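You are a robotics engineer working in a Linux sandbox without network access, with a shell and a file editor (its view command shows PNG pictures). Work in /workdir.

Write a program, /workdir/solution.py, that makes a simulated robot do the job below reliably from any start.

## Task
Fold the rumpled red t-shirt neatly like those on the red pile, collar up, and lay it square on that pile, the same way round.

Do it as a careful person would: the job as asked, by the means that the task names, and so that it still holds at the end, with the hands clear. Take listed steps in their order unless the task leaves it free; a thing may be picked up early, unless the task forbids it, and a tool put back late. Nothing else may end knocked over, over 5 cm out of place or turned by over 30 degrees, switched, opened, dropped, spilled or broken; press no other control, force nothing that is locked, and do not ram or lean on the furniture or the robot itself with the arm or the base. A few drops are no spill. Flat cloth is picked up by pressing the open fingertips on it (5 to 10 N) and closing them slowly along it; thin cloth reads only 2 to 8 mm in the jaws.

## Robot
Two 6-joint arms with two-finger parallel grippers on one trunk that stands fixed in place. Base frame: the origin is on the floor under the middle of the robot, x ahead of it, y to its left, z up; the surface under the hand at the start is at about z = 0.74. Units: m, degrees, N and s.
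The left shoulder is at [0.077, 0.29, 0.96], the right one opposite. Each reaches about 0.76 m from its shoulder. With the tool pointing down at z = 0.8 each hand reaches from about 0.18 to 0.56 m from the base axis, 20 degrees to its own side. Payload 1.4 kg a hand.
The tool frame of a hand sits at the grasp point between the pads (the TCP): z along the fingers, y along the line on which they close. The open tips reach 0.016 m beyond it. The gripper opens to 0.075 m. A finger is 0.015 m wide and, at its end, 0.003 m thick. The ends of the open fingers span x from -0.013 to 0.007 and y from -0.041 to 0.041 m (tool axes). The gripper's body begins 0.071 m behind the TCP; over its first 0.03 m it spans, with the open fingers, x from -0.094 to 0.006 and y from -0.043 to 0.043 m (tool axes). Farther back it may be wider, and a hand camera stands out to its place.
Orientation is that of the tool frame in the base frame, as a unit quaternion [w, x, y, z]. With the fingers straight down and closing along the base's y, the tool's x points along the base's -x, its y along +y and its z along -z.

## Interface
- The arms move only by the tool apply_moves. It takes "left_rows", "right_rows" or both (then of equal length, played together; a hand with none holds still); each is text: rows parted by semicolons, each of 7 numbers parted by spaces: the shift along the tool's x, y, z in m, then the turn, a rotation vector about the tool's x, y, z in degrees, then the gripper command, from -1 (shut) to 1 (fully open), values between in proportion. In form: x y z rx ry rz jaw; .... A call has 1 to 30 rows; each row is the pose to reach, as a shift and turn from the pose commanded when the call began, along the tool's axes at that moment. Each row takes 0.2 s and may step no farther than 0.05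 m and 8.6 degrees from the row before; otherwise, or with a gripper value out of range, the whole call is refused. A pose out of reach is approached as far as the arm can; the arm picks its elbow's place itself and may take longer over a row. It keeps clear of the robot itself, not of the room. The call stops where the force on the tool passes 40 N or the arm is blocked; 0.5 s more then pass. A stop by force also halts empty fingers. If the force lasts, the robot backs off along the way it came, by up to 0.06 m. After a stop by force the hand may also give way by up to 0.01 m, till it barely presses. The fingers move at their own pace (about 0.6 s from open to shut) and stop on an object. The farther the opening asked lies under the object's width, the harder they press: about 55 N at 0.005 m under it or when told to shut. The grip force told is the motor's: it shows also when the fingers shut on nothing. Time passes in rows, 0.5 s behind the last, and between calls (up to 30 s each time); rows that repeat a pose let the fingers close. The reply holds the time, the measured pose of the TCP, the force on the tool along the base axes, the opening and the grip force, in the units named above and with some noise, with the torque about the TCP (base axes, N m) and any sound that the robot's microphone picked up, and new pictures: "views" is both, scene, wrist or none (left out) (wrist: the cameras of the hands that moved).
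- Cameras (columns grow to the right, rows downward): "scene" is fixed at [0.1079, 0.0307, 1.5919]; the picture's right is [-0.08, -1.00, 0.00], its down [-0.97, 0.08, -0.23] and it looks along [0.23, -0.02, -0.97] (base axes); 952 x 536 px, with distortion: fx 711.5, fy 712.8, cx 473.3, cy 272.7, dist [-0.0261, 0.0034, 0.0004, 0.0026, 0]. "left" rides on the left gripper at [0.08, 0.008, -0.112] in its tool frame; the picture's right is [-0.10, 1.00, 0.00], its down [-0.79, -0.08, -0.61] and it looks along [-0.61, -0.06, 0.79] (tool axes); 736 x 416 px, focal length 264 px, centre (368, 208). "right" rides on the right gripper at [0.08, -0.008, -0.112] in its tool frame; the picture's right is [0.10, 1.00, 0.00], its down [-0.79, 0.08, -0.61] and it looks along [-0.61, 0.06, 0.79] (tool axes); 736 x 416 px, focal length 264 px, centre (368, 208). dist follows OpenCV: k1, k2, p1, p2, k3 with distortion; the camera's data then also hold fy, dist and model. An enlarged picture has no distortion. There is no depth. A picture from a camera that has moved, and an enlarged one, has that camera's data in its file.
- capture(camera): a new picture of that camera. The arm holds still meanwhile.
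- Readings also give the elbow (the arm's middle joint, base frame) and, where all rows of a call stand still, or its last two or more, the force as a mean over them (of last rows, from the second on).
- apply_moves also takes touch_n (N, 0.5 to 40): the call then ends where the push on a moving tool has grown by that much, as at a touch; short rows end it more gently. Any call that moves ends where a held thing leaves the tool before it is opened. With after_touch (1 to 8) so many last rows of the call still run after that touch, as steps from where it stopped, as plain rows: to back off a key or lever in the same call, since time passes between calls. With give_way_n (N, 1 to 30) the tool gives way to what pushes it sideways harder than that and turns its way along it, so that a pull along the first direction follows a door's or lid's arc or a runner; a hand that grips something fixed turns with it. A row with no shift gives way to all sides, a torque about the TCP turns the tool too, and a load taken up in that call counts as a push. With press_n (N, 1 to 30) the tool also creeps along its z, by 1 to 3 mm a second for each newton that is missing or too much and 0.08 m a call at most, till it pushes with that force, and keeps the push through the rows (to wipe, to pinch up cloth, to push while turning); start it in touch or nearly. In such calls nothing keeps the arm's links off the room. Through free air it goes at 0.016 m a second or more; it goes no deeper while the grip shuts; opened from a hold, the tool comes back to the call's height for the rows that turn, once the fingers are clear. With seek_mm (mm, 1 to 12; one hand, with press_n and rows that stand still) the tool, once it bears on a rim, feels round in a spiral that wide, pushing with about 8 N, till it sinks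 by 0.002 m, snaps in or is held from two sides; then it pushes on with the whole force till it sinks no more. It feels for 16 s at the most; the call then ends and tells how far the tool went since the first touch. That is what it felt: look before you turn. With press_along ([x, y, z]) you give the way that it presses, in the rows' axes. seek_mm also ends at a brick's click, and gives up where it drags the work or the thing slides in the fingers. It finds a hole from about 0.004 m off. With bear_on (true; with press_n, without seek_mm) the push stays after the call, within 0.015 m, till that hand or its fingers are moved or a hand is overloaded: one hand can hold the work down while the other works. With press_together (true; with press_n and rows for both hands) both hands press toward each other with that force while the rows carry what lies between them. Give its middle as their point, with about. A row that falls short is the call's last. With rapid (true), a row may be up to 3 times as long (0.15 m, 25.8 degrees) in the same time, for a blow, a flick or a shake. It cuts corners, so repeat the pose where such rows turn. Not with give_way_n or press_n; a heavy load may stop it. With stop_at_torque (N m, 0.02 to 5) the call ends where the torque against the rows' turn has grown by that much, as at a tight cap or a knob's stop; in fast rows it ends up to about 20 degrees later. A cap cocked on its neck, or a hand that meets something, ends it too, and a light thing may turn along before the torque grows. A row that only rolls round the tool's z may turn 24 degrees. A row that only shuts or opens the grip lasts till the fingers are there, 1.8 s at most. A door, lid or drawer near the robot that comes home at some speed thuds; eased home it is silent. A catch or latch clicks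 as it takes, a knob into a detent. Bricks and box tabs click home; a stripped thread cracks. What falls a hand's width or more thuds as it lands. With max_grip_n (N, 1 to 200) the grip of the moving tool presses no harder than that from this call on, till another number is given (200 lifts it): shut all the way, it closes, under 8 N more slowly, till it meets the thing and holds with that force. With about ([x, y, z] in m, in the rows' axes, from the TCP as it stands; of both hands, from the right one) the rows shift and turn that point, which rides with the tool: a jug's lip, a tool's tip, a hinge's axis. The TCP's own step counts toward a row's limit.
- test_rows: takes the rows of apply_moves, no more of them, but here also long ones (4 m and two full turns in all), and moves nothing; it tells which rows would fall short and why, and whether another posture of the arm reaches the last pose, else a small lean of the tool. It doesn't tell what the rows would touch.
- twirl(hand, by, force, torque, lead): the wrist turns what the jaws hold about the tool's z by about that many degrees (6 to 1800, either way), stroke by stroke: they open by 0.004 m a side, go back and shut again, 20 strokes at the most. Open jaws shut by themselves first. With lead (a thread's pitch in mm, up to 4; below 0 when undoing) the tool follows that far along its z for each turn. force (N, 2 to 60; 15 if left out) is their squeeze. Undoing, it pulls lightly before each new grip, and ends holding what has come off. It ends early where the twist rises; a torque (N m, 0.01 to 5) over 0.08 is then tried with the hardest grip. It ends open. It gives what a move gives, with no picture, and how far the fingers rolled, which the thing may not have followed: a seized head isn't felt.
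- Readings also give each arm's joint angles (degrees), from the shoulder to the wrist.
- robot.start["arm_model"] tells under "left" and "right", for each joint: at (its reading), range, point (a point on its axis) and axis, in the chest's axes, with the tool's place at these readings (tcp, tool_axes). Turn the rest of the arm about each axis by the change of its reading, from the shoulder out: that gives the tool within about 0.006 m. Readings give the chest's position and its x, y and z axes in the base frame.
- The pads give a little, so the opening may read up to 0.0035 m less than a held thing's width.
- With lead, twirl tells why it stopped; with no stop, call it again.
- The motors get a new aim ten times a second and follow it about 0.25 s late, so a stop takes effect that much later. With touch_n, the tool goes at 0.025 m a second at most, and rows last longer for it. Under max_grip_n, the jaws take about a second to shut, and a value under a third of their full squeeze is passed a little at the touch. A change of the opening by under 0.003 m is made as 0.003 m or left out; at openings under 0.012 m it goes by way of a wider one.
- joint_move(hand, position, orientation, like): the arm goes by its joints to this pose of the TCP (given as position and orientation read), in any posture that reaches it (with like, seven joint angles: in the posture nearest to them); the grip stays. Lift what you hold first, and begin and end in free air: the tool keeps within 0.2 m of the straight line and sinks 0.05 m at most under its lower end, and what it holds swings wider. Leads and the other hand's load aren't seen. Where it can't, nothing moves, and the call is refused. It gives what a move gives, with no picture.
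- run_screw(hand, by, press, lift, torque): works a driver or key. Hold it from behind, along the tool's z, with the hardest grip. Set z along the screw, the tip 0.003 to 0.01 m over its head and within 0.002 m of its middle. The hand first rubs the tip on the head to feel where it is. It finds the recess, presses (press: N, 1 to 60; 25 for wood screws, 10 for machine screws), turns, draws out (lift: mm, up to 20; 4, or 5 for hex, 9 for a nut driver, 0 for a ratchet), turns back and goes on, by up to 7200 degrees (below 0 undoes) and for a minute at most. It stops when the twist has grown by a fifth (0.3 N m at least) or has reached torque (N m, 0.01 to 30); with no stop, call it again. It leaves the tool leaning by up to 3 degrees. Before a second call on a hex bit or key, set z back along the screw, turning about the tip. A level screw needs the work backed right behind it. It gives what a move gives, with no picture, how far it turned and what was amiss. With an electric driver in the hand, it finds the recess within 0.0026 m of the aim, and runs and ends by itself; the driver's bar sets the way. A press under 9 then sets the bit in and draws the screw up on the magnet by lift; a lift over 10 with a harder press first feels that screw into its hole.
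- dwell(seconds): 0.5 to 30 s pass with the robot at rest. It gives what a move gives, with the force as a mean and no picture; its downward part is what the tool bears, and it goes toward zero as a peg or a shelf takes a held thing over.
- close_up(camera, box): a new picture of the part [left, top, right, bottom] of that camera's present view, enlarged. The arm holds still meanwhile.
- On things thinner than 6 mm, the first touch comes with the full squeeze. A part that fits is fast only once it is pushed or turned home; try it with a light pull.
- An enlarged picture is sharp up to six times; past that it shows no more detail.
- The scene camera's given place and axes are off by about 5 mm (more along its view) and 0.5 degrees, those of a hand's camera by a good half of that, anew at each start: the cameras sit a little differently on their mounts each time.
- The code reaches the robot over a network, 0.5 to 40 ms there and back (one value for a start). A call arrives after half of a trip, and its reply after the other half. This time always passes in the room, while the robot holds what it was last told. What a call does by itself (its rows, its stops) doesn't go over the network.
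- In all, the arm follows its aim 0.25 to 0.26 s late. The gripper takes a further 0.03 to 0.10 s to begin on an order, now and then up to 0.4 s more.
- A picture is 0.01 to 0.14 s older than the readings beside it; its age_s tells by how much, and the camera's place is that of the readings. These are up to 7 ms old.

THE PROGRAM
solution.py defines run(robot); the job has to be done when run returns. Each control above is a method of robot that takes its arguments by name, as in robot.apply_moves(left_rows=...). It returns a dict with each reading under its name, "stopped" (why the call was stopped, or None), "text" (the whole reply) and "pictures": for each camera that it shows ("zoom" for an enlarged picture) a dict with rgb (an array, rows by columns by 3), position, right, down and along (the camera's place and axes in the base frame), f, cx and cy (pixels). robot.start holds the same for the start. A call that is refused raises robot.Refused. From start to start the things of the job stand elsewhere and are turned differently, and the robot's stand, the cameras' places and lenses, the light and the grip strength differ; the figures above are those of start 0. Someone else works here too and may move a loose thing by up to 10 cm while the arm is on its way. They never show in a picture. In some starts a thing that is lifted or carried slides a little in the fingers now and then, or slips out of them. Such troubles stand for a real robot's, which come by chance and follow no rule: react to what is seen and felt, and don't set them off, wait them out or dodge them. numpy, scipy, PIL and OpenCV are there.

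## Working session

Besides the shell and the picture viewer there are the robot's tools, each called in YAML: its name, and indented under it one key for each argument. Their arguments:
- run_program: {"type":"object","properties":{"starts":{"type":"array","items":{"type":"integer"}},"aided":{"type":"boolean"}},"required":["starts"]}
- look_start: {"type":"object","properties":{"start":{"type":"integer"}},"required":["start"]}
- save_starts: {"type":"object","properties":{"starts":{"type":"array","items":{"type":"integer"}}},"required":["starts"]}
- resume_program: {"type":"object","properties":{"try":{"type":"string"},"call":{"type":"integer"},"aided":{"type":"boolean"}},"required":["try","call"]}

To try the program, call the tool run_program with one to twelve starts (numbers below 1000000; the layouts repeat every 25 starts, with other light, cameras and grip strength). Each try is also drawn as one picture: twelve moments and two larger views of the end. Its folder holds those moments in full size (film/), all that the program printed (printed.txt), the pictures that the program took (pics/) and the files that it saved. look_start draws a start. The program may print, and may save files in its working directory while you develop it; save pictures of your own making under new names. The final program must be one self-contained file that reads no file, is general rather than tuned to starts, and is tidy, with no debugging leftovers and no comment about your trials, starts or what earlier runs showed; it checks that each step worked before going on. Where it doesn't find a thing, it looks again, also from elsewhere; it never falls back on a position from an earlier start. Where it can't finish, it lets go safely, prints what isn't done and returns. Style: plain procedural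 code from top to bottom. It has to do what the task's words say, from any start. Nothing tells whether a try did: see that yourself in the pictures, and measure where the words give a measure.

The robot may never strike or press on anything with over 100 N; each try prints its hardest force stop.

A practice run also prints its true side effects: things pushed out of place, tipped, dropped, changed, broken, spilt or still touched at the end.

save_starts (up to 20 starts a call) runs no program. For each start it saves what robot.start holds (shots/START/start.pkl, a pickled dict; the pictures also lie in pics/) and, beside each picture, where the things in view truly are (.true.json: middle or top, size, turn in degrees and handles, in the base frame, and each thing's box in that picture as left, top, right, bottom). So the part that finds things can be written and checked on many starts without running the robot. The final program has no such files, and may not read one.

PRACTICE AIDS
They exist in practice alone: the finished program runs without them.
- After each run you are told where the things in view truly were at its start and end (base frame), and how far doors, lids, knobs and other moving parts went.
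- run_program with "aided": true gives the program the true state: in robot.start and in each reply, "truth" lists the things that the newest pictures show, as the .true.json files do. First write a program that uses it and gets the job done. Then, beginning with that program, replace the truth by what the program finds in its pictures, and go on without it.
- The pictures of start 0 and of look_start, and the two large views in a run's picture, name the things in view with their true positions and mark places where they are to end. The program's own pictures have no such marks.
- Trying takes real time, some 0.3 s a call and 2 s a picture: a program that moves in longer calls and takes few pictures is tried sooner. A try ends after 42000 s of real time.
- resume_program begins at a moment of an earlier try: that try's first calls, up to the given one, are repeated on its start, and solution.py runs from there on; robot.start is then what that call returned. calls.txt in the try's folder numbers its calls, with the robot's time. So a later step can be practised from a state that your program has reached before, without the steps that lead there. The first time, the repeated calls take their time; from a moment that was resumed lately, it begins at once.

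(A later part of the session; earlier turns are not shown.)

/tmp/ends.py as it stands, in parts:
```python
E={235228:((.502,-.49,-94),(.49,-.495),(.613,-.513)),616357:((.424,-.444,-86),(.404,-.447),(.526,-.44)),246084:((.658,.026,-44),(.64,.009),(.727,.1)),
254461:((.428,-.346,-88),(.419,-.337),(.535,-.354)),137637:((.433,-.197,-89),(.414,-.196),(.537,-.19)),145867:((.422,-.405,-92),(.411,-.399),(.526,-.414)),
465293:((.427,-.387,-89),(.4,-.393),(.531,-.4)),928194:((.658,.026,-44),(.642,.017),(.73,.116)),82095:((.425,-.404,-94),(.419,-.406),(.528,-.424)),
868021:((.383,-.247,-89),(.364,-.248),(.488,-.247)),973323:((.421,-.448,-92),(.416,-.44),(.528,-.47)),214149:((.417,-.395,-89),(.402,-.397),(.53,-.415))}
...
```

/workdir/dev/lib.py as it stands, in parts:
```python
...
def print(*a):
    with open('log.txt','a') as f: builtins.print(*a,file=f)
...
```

View /workdir/pics/a.png

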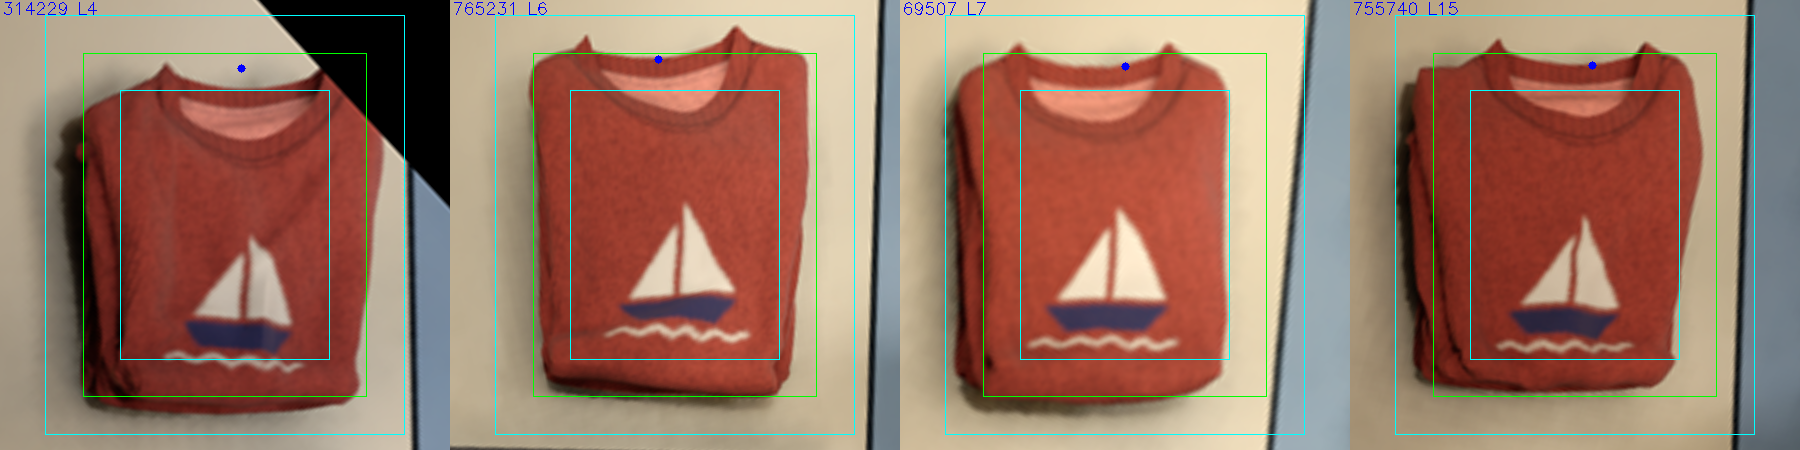

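View /workdir/pics/b.png

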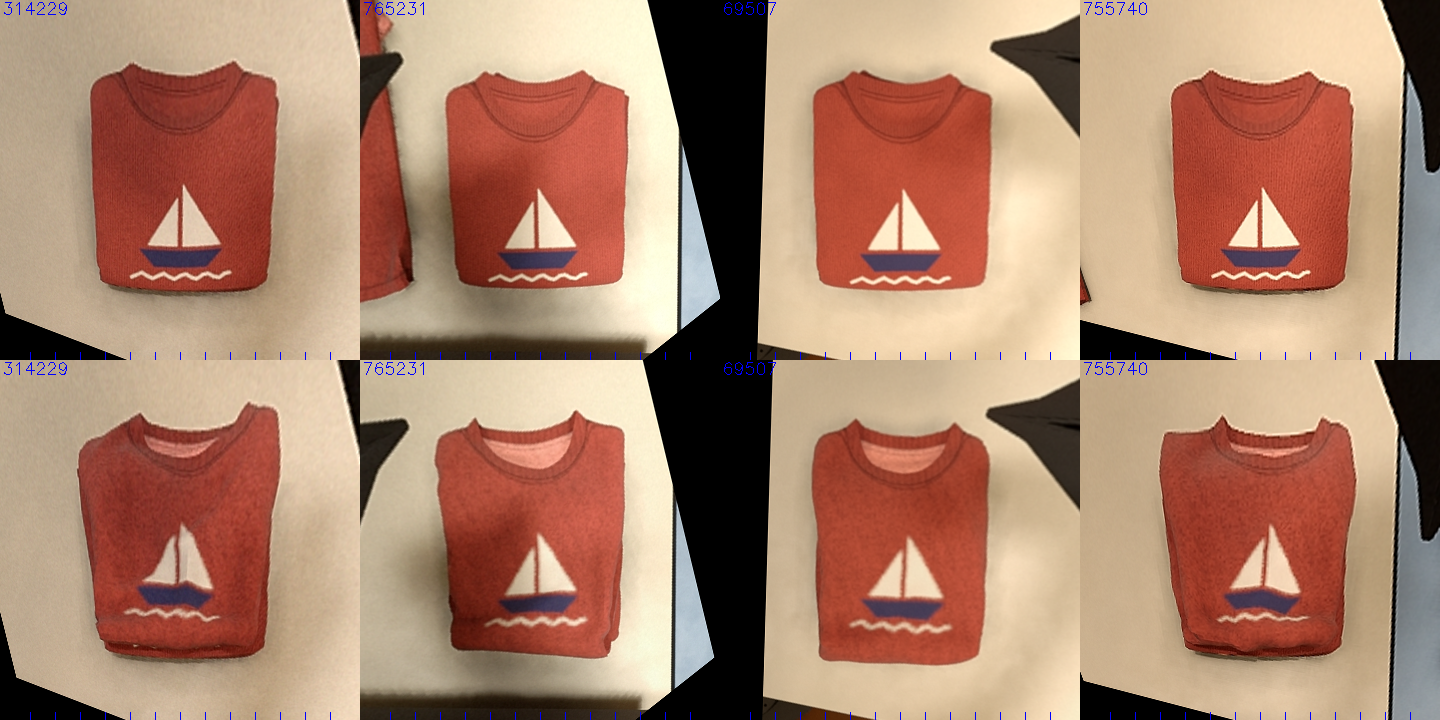

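```bash
cd /workdir; nproc; grep -n "MOST_ROUNDS" solution.py | head -2; for d in runs/073_* runs/074_*; do n=${d##*start}; f=$(ls -tr $d/pics/* | head -1); echo "$d L$((n%25)) last:$(tail -1 $d/calls.txt | cut -c1-40) first-file $(date -r $f +%H:%M) end $(date -r $d/film.png +%H:%M) lays $(grep -c 'off by' $d/printed.txt)"; done
```

```text
2
48:MOST_ROUNDS = 60
1454:    for rounds_left in range(MOST_ROUNDS, 0, -1):
runs/073_start130752 L2 last:239 371.5 s apply_moves first-file 00:00 end 00:00 lays 2
runs/073_start144453 L3 last:466 750.3 s capture first-file 00:00 end 00:00 lays 4
runs/073_start234112 L12 last:218 328.8 s apply_moves first-file 00:00 end 00:00 lays 2
runs/073_start283143 L18 last:109 163.8 s capture first-file 00:00 end 00:00 lays 1
runs/073_start285758 L8 last:110 176.7 s capture first-file 00:00 end 00:00 lays 1
runs/073_start299000 L0 last:97 149.1 s apply_moves first-file 00:00 end 00:00 lays 1
runs/073_start346898 L23 last:422 638.4 s capture first-file 00:00 end 00:00 lays 3
runs/073_start402684 L9 last:789 1202.5 s apply_moves first-file 00:00 end 00:00 lays 4
runs/073_start658996 L21 last:103 151.1 s apply_moves first-file 00:00 end 00:00 lays 1
runs/073_start768514 L14 last:104 167.6 s apply_moves first-file 00:00 end 00:00 lays 1
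runs/073_start78561 L11 last:194 311.4 s apply_moves first-file 00:00 end 00:00 lays 2
runs/073_start87405 L5 last:103 163.2 s capture first-file 00:00 end 00:00 lays 1
runs/074_start314229 L4 last:195 312.9 s capture first-file 00:00 end 00:00 lays 2
runs/074_start69507 L7 last:106 162.8 s capture first-file 00:00 end 00:00 lays 1
runs/074_start755740 L15 last:86 118.0 s apply_moves first-file 00:00 end 00:00 lays 1
runs/074_start765231 L6 last:334 503.9 s apply_moves first-file 00:00 end 00:00 lays 3
```

View /workdir/runs/074_start314229/film.png

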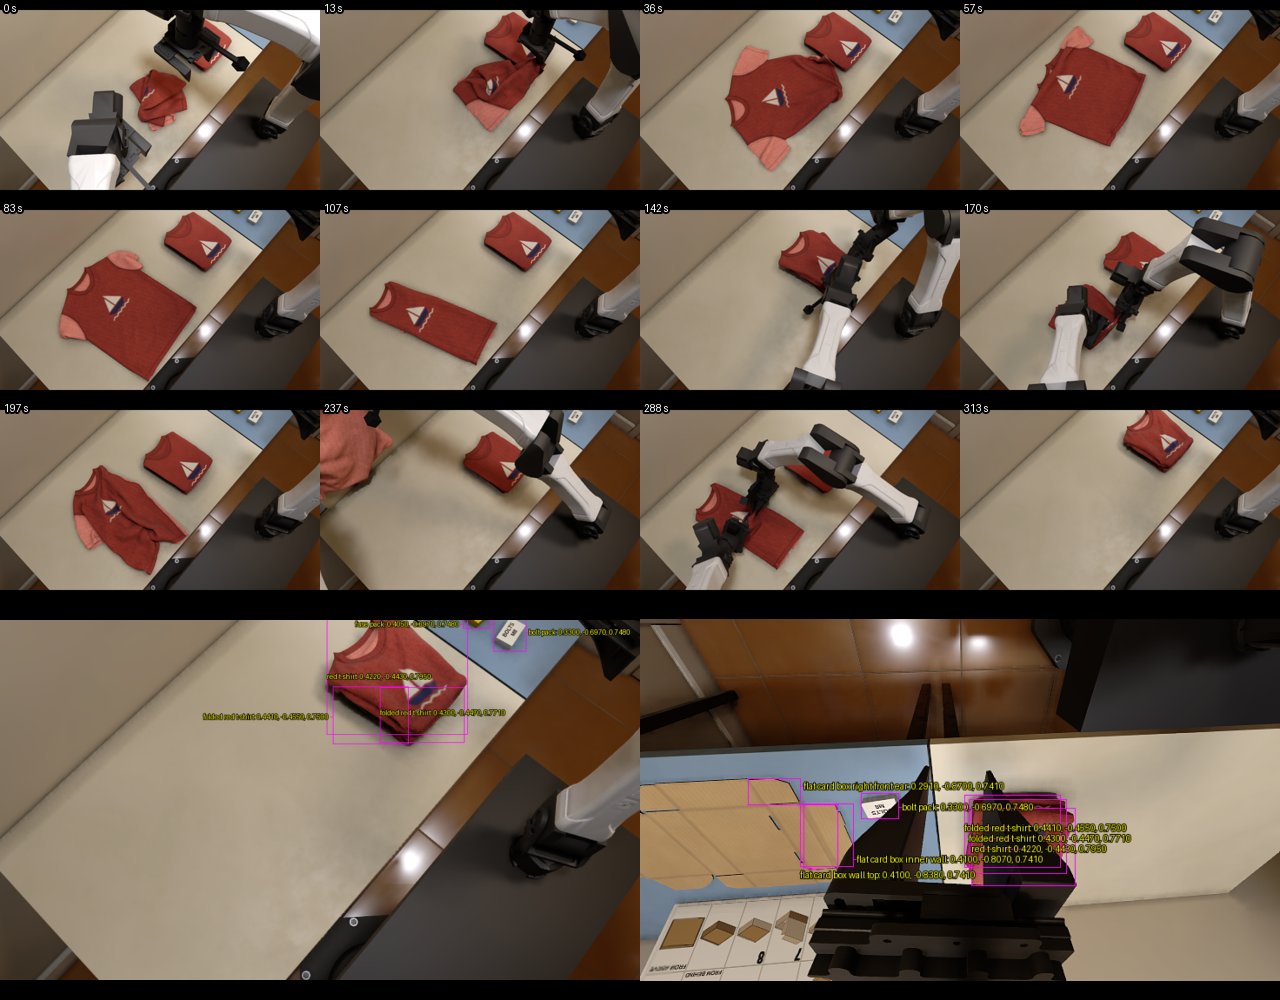

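```bash
cd /workdir; cmp solution.py /tmp/solution_074.py && echo exact; python3 - <<'E'
import random, os
used={int(d.split('start')[1]) for d in os.listdir('runs') if 'start' in d}
r=random.SystemRandom()
lay=r.sample([l for l in range(25) if l not in (7,6,15,4,9,14,19,22)],4)+r.sample([9,14,19,22],2)
out=[]
for l in lay:
    while True:
        s=r.randrange(1400,39000)*25+l
        if s not in used: break
    out.append(s)
print(lay,out)
E
```

```text
exact
[13, 21, 8, 23, 19, 9] [326013, 316071, 748733, 136323, 84594, 714234]
```

run_program:
  starts: [326013,316071,748733,136323]

```text
start 326013: the program ran to its end; ended at 1330 s after 895 calls; force stops 0; side effects: none; picture: runs/075_start326013/film.png
truly, at the start (base frame, m): red t-shirt middle [0.331, 0.148, 0.762], its own corners (two of the hem, then the upper outer ends) [[0.281, 0.123, 0.743], [0.335, 0.154, 0.742], [0.366, 0.087, 0.741], [0.284, 0.261, 0.742]], the middle of its top edge [0.376, 0.184, 0.742], 22% lying open; folded red t-shirt middle [0.333, -0.197, 0.771], turned -89.0 degrees; folded red t-shirt middle [0.344, -0.204, 0.75], turned -91.0 degrees
truly, at the end (base frame, m): red t-shirt middle [0.336, -0.179, 0.795], its own corners (two of the hem, then the upper outer ends) [[0.434, -0.105, 0.788], [0.405, -0.202, 0.798], [0.4, -0.127, 0.8], [0.396, -0.178, 0.789]], the middle of its top edge [0.445, -0.178, 0.783], 26% lying open; flat card box right front ear middle [0.191, -0.62, 0.741], turned to -0.0 degrees (shut 90.0, open 0.0); flat card box right side middle [0.191, -0.72, 0.741], turned to -0.0 degrees (shut 90.0, open 0.0); bolt pack middle [0.23, -0.447, 0.748], turned -83.0 degrees; flat card box wall top middle [0.31, -0.588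, 0.741], turned to -0.0 degrees (shut 90.0, open 0.0); flat card box front wall middle [0.31, -0.619, 0.741], turned to -0.0 degrees (shut 90.0, open 0.0); flat card box inner wall middle [0.31, -0.557, 0.741], turned to -0.0 degrees (shut 90.0, open 0.0); fuse pack middle [0.305, -0.447, 0.748], turned -95.0 degrees; flat card box middle [0.31, -0.72, 0.741], turned -180.0 degrees; flat card box right back ear middle [0.191, -0.82, 0.741], turned to 0.0 degrees (shut 90.0, open 0.0); balancer pack middle [0.385, -0.447, 0.749], turned -86.0 degrees; flat card box back wall middle [0.31, -0.822, 0.741], turned to -0.0 degrees (shut 90.0, open 0.0); flat card box left front ear middle [0.429, -0.62, 0.741], turned to -0.0 degrees (shut 90.0, open 0.0); flat card box left side middle [0.429, -0.72, 0.741], turned to -0.0 degrees (shut 90.0, open 0.0); flat card box right lid wing middle [0.202, -0.922, 0.741], turned to 0.0 degrees (shut 90.0, open 0.0); flat card box left back ear middle [0.429, -0.82, 0.741], turned to 0.0 degrees (shut 90.0, open 0.0)
truly, parts that move: flat card box wall top turns from 90 (shut) to 0 (open) degrees: -0 at the start, -0 to -0 on the way, -0 at the end; flat card box front wall turns from 90 (shut) to 0 (open) degrees: -0 at the start, -0 to -0 on the way, -0 at the end; flat card box inner wall turns from 90 (shut) to 0 (open) degrees: -0 at the start, -0 to -0 on the way, -0 at the end; flat card box left front ear turns from 90 (shut) to 0 (open) degrees: -0 at the start, -0 to -0 on the way, -0 at the end; flat card box right front ear turns from 90 (shut) to 0 (open) degrees: -0 at the start, -0 to -0 on the way, -0 at the end; flat card box right side turns from 90 (shut) to 0 (open) degrees: -0 at the start, -0 to -0 on the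 way, -0 at the end; flat card box right back ear turns from 90 (shut) to 0 (open) degrees: 0 at the start, 0 to 0 on the way, 0 at the end; flat card box back wall turns from 90 (shut) to 0 (open) degrees: -0 at the start, -0 to -0 on the way, -0 at the end
The shirt lies on the pile, off by 79% of what is allowed.
The shirt lies on the pile, off by 151% of what is allowed.
The shirt lies on the pile, off by 80% of what is allowed.
Done: the shirt lies folded on the pile.

start 316071: the program ran to its end; ended at 152 s after 104 calls; force stops 0; side effects: none; picture: runs/075_start316071/film.png
truly, at the start (base frame, m): red t-shirt middle [0.371, 0.08, 0.762], its own corners (two of the hem, then the upper outer ends) [[0.316, 0.075, 0.743], [0.377, 0.084, 0.742], [0.381, 0.01, 0.741], [0.369, 0.203, 0.742]], the middle of its top edge [0.426, 0.097, 0.742], 22% lying open; folded red t-shirt middle [0.383, -0.247, 0.771], turned -89.0 degrees; folded red t-shirt middle [0.394, -0.254, 0.75], turned -91.0 degrees
truly, at the end (base frame, m): red t-shirt middle [0.365, -0.251, 0.796], its own corners (two of the hem, then the upper outer ends) [[0.439, -0.195, 0.788], [0.425, -0.285, 0.799], [0.449, -0.215, 0.792], [0.41, -0.266, 0.788]], the middle of its top edge [0.484, -0.242, 0.783], 29% lying open; flat card box right front ear middle [0.241, -0.67, 0.741], turned to -0.0 degrees (shut 90.0, open 0.0); bolt pack middle [0.28, -0.497, 0.748], turned -83.0 degrees; flat card box right side middle [0.241, -0.77, 0.741], turned to -0.0 degrees (shut 90.0, open 0.0); flat card box inner wall middle [0.36, -0.607, 0.741], turned to -0.0 degrees (shut 90.0, open 0.0); fuse pack middle [0.355, -0.497, 0.748], turned -95.0 degrees;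 flat card box wall top middle [0.36, -0.638, 0.741], turned to -0.0 degrees (shut 90.0, open 0.0); flat card box front wall middle [0.36, -0.669, 0.741], turned to -0.0 degrees (shut 90.0, open 0.0); flat card box middle [0.36, -0.77, 0.741], turned -180.0 degrees; flat card box right back ear middle [0.241, -0.87, 0.741], turned to 0.0 degrees (shut 90.0, open 0.0); balancer pack middle [0.435, -0.497, 0.749], turned -86.0 degrees; flat card box left front ear middle [0.479, -0.67, 0.741], turned to -0.0 degrees (shut 90.0, open 0.0); flat card box back wall middle [0.36, -0.872, 0.741], turned to -0.0 degrees (shut 90.0, open 0.0)
truly, parts that move: flat card box inner wall turns from 90 (shut) to 0 (open) degrees: -0 at the start, -0 to -0 on the way, -0 at the end; flat card box left front ear turns from 90 (shut) to 0 (open) degrees: -0 at the start, -0 to -0 on the way, -0 at the end; flat card box right front ear turns from 90 (shut) to 0 (open) degrees: -0 at the start, -0 to -0 on the way, -0 at the end; flat card box right side turns from 90 (shut) to 0 (open) degrees: -0 at the start, -0 to -0 on the way, -0 at the end; flat card box wall top turns from 90 (shut) to 0 (open) degrees: -0 at the start, -0 to -0 on the way, -0 at the end; flat card box front wall turns from 90 (shut) to 0 (open) degrees: -0 at the start, -0 to -0 on the way, -0 at the end; flat card box right back ear turns from 90 (shut) to 0 (open) degrees: 0 at the start, 0 to 0 on the way, 0 at the end; flat card box back wall turns from 90 (shut) to 0 (open) degrees: -0 at the start, -0 to -0 on the way, -0 at the end
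The shirt lies on the pile, off by 40% of what is allowed.
Done: the shirt lies folded on the pile.

start 748733: the program ran to its end; ended at 156 s after 100 calls; force stops 0; side effects: none; picture: runs/075_start748733/film.png
truly, at the start (base frame, m): red t-shirt middle [0.408, -0.215, 0.762], its own corners (two of the hem, then the upper outer ends) [[0.353, -0.227, 0.743], [0.413, -0.211, 0.742], [0.426, -0.283, 0.741], [0.389, -0.094, 0.741]], the middle of its top edge [0.46, -0.191, 0.742], 22% lying open; folded red t-shirt middle [0.433, -0.497, 0.771], turned -89.0 degrees; folded red t-shirt middle [0.444, -0.504, 0.75], turned -91.0 degrees
truly, at the end (base frame, m): red t-shirt middle [0.416, -0.503, 0.799], its own corners (two of the hem, then the upper outer ends) [[0.473, -0.488, 0.788], [0.488, -0.523, 0.787], [0.461, -0.486, 0.794], [0.475, -0.568, 0.803]], the middle of its top edge [0.534, -0.495, 0.783], 24% lying open; bolt pack middle [0.33, -0.747, 0.748], turned -83.0 degrees; folded red t-shirt middle [0.432, -0.498, 0.771], turned -91.0 degrees; folded red t-shirt middle [0.444, -0.504, 0.75], turned -93.0 degrees; fuse pack middle [0.405, -0.747, 0.748], turned -95.0 degrees; flat card box right front ear middle [0.291, -0.92, 0.741], turned to -0.0 degrees (shut 90.0, open 0.0); flat card box inner wall middle [0.41, -0.857, 0.741], turned to -0.0 degrees (shut 90.0, open 0.0)
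truly, parts that move: flat card box inner wall turns from 90 (shut) to 0 (open) degrees: -0 at the start, -0 to -0 on the way, -0 at the end; flat card box right front ear turns from 90 (shut) to 0 (open) degrees: -0 at the start, -0 to -0 on the way, -0 at the end
The shirt lies on the pile, off by 71% of what is allowed.
Done: the shirt lies folded on the pile.

start 136323: the program ran to its end; ended at 171 s after 108 calls; force stops 0; side effects: none; picture: runs/075_start136323/film.png
truly, at the start (base frame, m): red t-shirt middle [0.406, -0.192, 0.762], its own corners (two of the hem, then the upper outer ends) [[0.353, -0.209, 0.743], [0.411, -0.187, 0.742], [0.431, -0.258, 0.741], [0.377, -0.073, 0.742]], the middle of its top edge [0.456, -0.163, 0.742], 22% lying open; folded red t-shirt middle [0.433, -0.447, 0.771], turned -89.0 degrees; folded red t-shirt middle [0.444, -0.454, 0.75], turned -91.0 degrees
truly, at the end (base frame, m): red t-shirt middle [0.423, -0.447, 0.795], its own corners (two of the hem, then the upper outer ends) [[0.516, -0.435, 0.784], [0.496, -0.522, 0.786], [0.469, -0.476, 0.796], [0.499, -0.482, 0.786]], the middle of its top edge [0.54, -0.455, 0.783], 28% lying open; bolt pack middle [0.33, -0.697, 0.748], turned -83.0 degrees; fuse pack middle [0.405, -0.697, 0.748], turned -95.0 degrees; folded red t-shirt middle [0.43, -0.451, 0.771], turned -91.0 degrees; folded red t-shirt middle [0.441, -0.459, 0.75], turned -93.0 degrees; flat card box right front ear middle [0.291, -0.87, 0.741], turned to -0.0 degrees (shut 90.0, open 0.0); flat card box inner wall middle [0.41, -0.807, 0.741], turned to -0.0 degrees (shut 90.0, open 0.0); balancer pack middle [0.485, -0.697, 0.749], turned -86.0 degrees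; flat card box wall top middle [0.41, -0.838, 0.741], turned to -0.0 degrees (shut 90.0, open 0.0)
truly, parts that move: flat card box inner wall turns from 90 (shut) to 0 (open) degrees: -0 at the start, -0 to -0 on the way, -0 at the end; flat card box right front ear turns from 90 (shut) to 0 (open) degrees: -0 at the start, -0 to -0 on the way, -0 at the end; flat card box wall top turns from 90 (shut) to 0 (open) degrees: -0 at the start, -0 to -0 on the way, -0 at the end
The shirt lies on the pile, off by 69% of what is allowed.
Done: the shirt lies folded on the pile.
```

```bash
cd /workdir; cmp solution.py /tmp/solution_074.py && echo exact; cat >> /tmp/ends.py <<'E'
E[326013]=((0.333,-0.197,-89),(0.336,-0.179),(0.445,-0.178))
E[316071]=((0.383,-0.247,-89),(0.365,-0.251),(0.484,-0.242))
E[748733]=((0.432,-0.498,-91),(0.416,-0.503),(0.534,-0.495))
E[136323]=((0.43,-0.451,-91),(0.423,-0.447),(0.54,-0.455))
E
timeout 40 python3 dev/fin2.py '075_*'; timeout 40 python3 /tmp/close.py 748733 326013 316071 136323; timeout 40 python3 /tmp/tri.py 748733 326013 316071 136323
```

```text
exact
748733 hand eye [-217.  155.  380.] pile -150..50 (200) | h40: R +0 L +100 W 300 | h50: R +0 L +100 W 300 | h60: R +0 L +100 W 300 | h70: R +0 L +100 W 300 | 
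748733 scene eye [-24. 304. 851.] pile -37..88 (126) | h40: R +60 L +3 W 188 | h50: R +55 L +6 W 186 | h60: R +50 L +8 W 184 | h70: R +45 L +11 W 182 | 
326013 hand eye [ 16.  -2. 419.] pile -108..79 (188) | h40: R -4 L +32 W 216 | h50: R -6 L +29 W 210 | h60: R -9 L +26 W 204 | h70: R -12 L +23 W 199 | 
326013 scene eye [-169.  255.  850.] pile -102..77 (179) | h40: R -5 L +36 W 210 | h50: R -10 L +38 W 208 | h60: R -14 L +40 W 206 | h70: R +47 L +73 W 300 | 
316071 hand eye [-71.  12. 419.] pile -92..90 (181) | h40: R +16 L +6 W 204 | h50: R +13 L +4 W 198 | h60: R +10 L +2 W 192 | h70: R +6 L -0 W 187 | 
316071 scene eye [-235.  257.  844.] pile -78..98 (176) | h40: R +20 L +5 W 202 | h50: R +16 L +6 W 199 | h60: R +12 L +8 W 196 | h70: R +7 L +10 W 194 | 
136323 hand eye [-214.  112.  381.] pile -150..32 (182) | h40: R +0 L +94 W 276 | h50: R -21 L +118 W 278 | h60: R -124 L +118 W 176 | h70: R -84 L +118 W 216 | 
136323 scene eye [-277.  368.  834.] pile -92..87 (179) | h40: R +21 L +10 W 210 | h50: R +15 L +13 W 207 | h60: R +9 L +16 W 204 | h70: R +3 L +20 W 202 | 
```

View /workdir/pics/a.png

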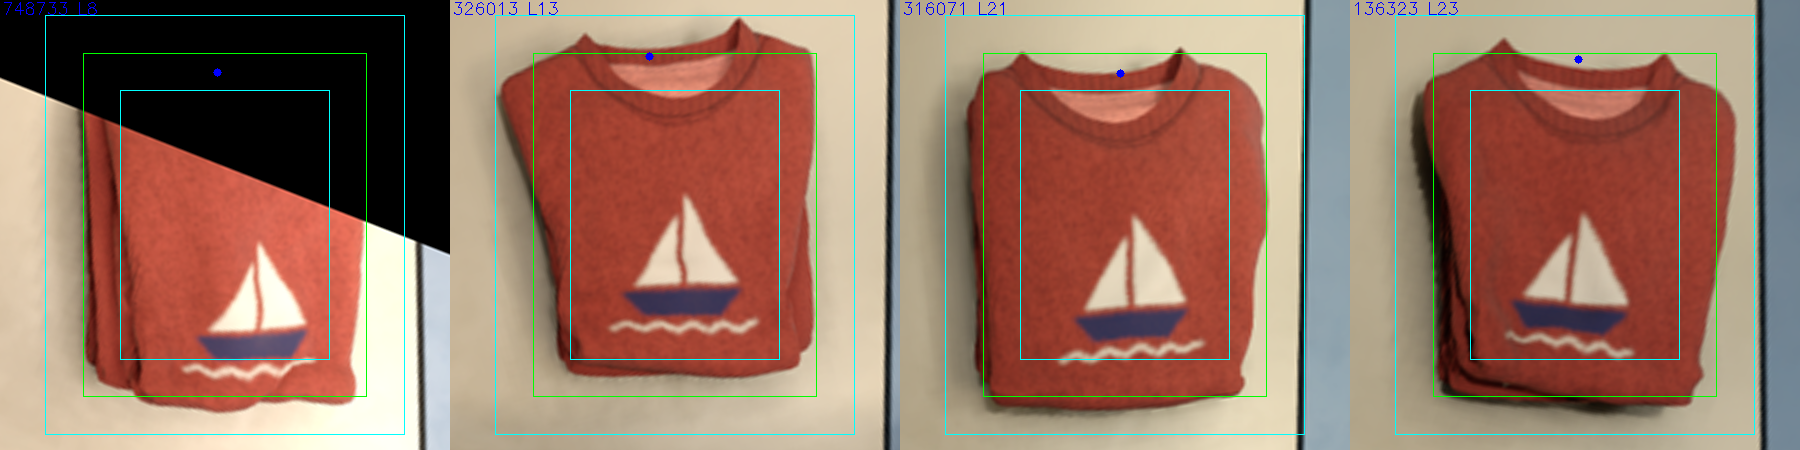

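View /workdir/pics/b.png

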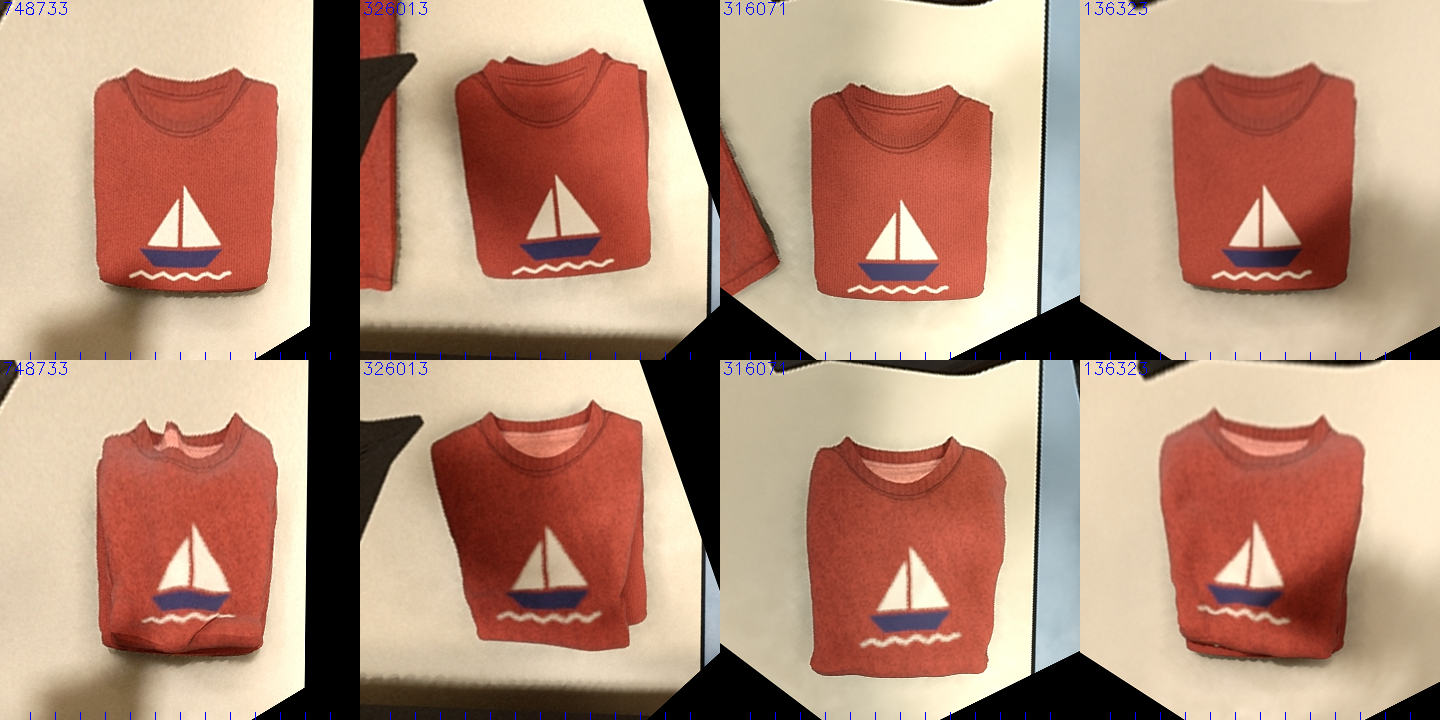

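View /workdir/runs/075_start326013/film.png

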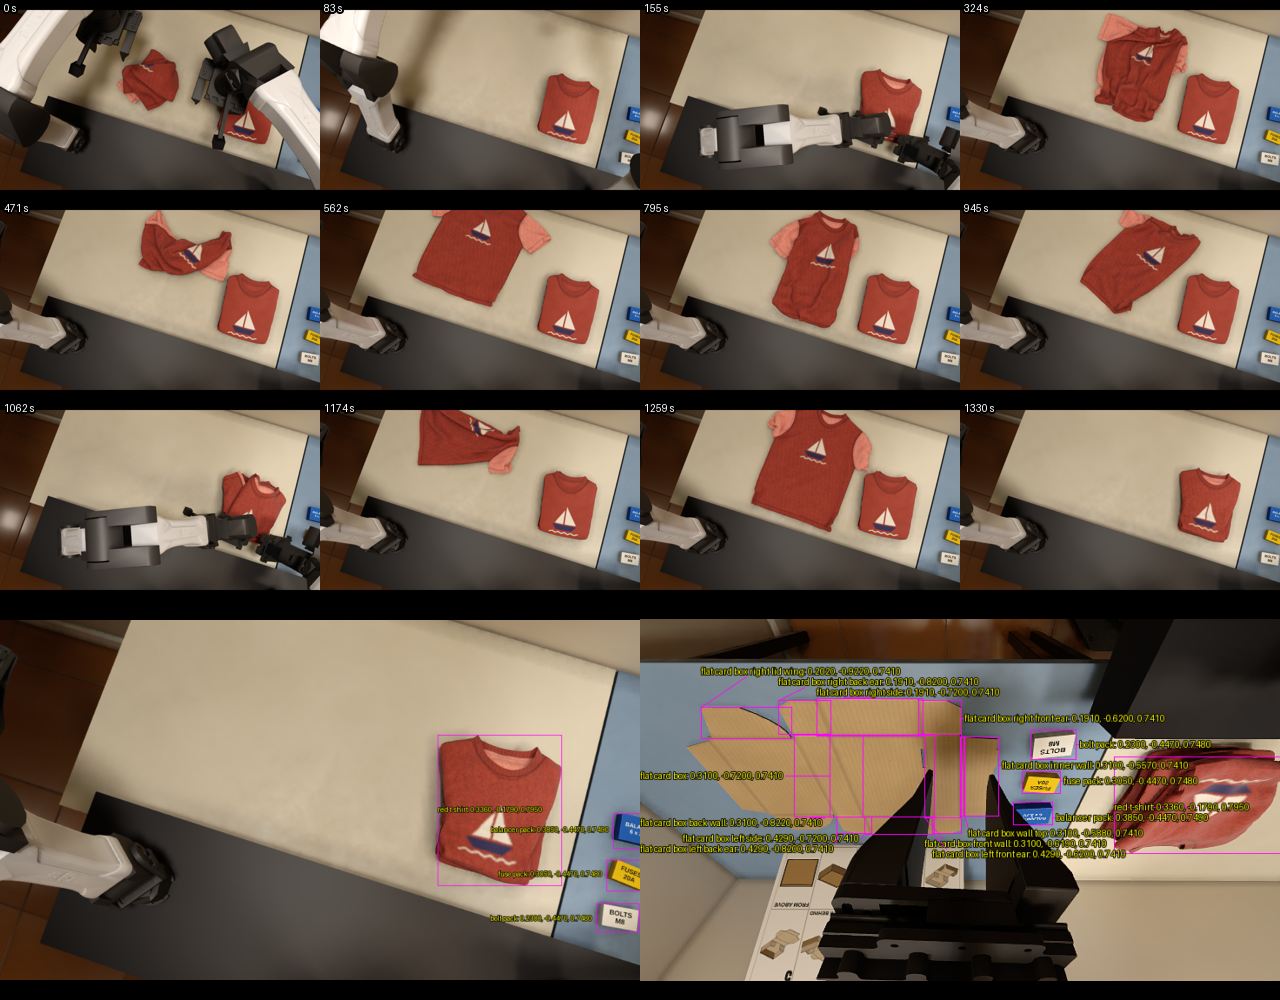

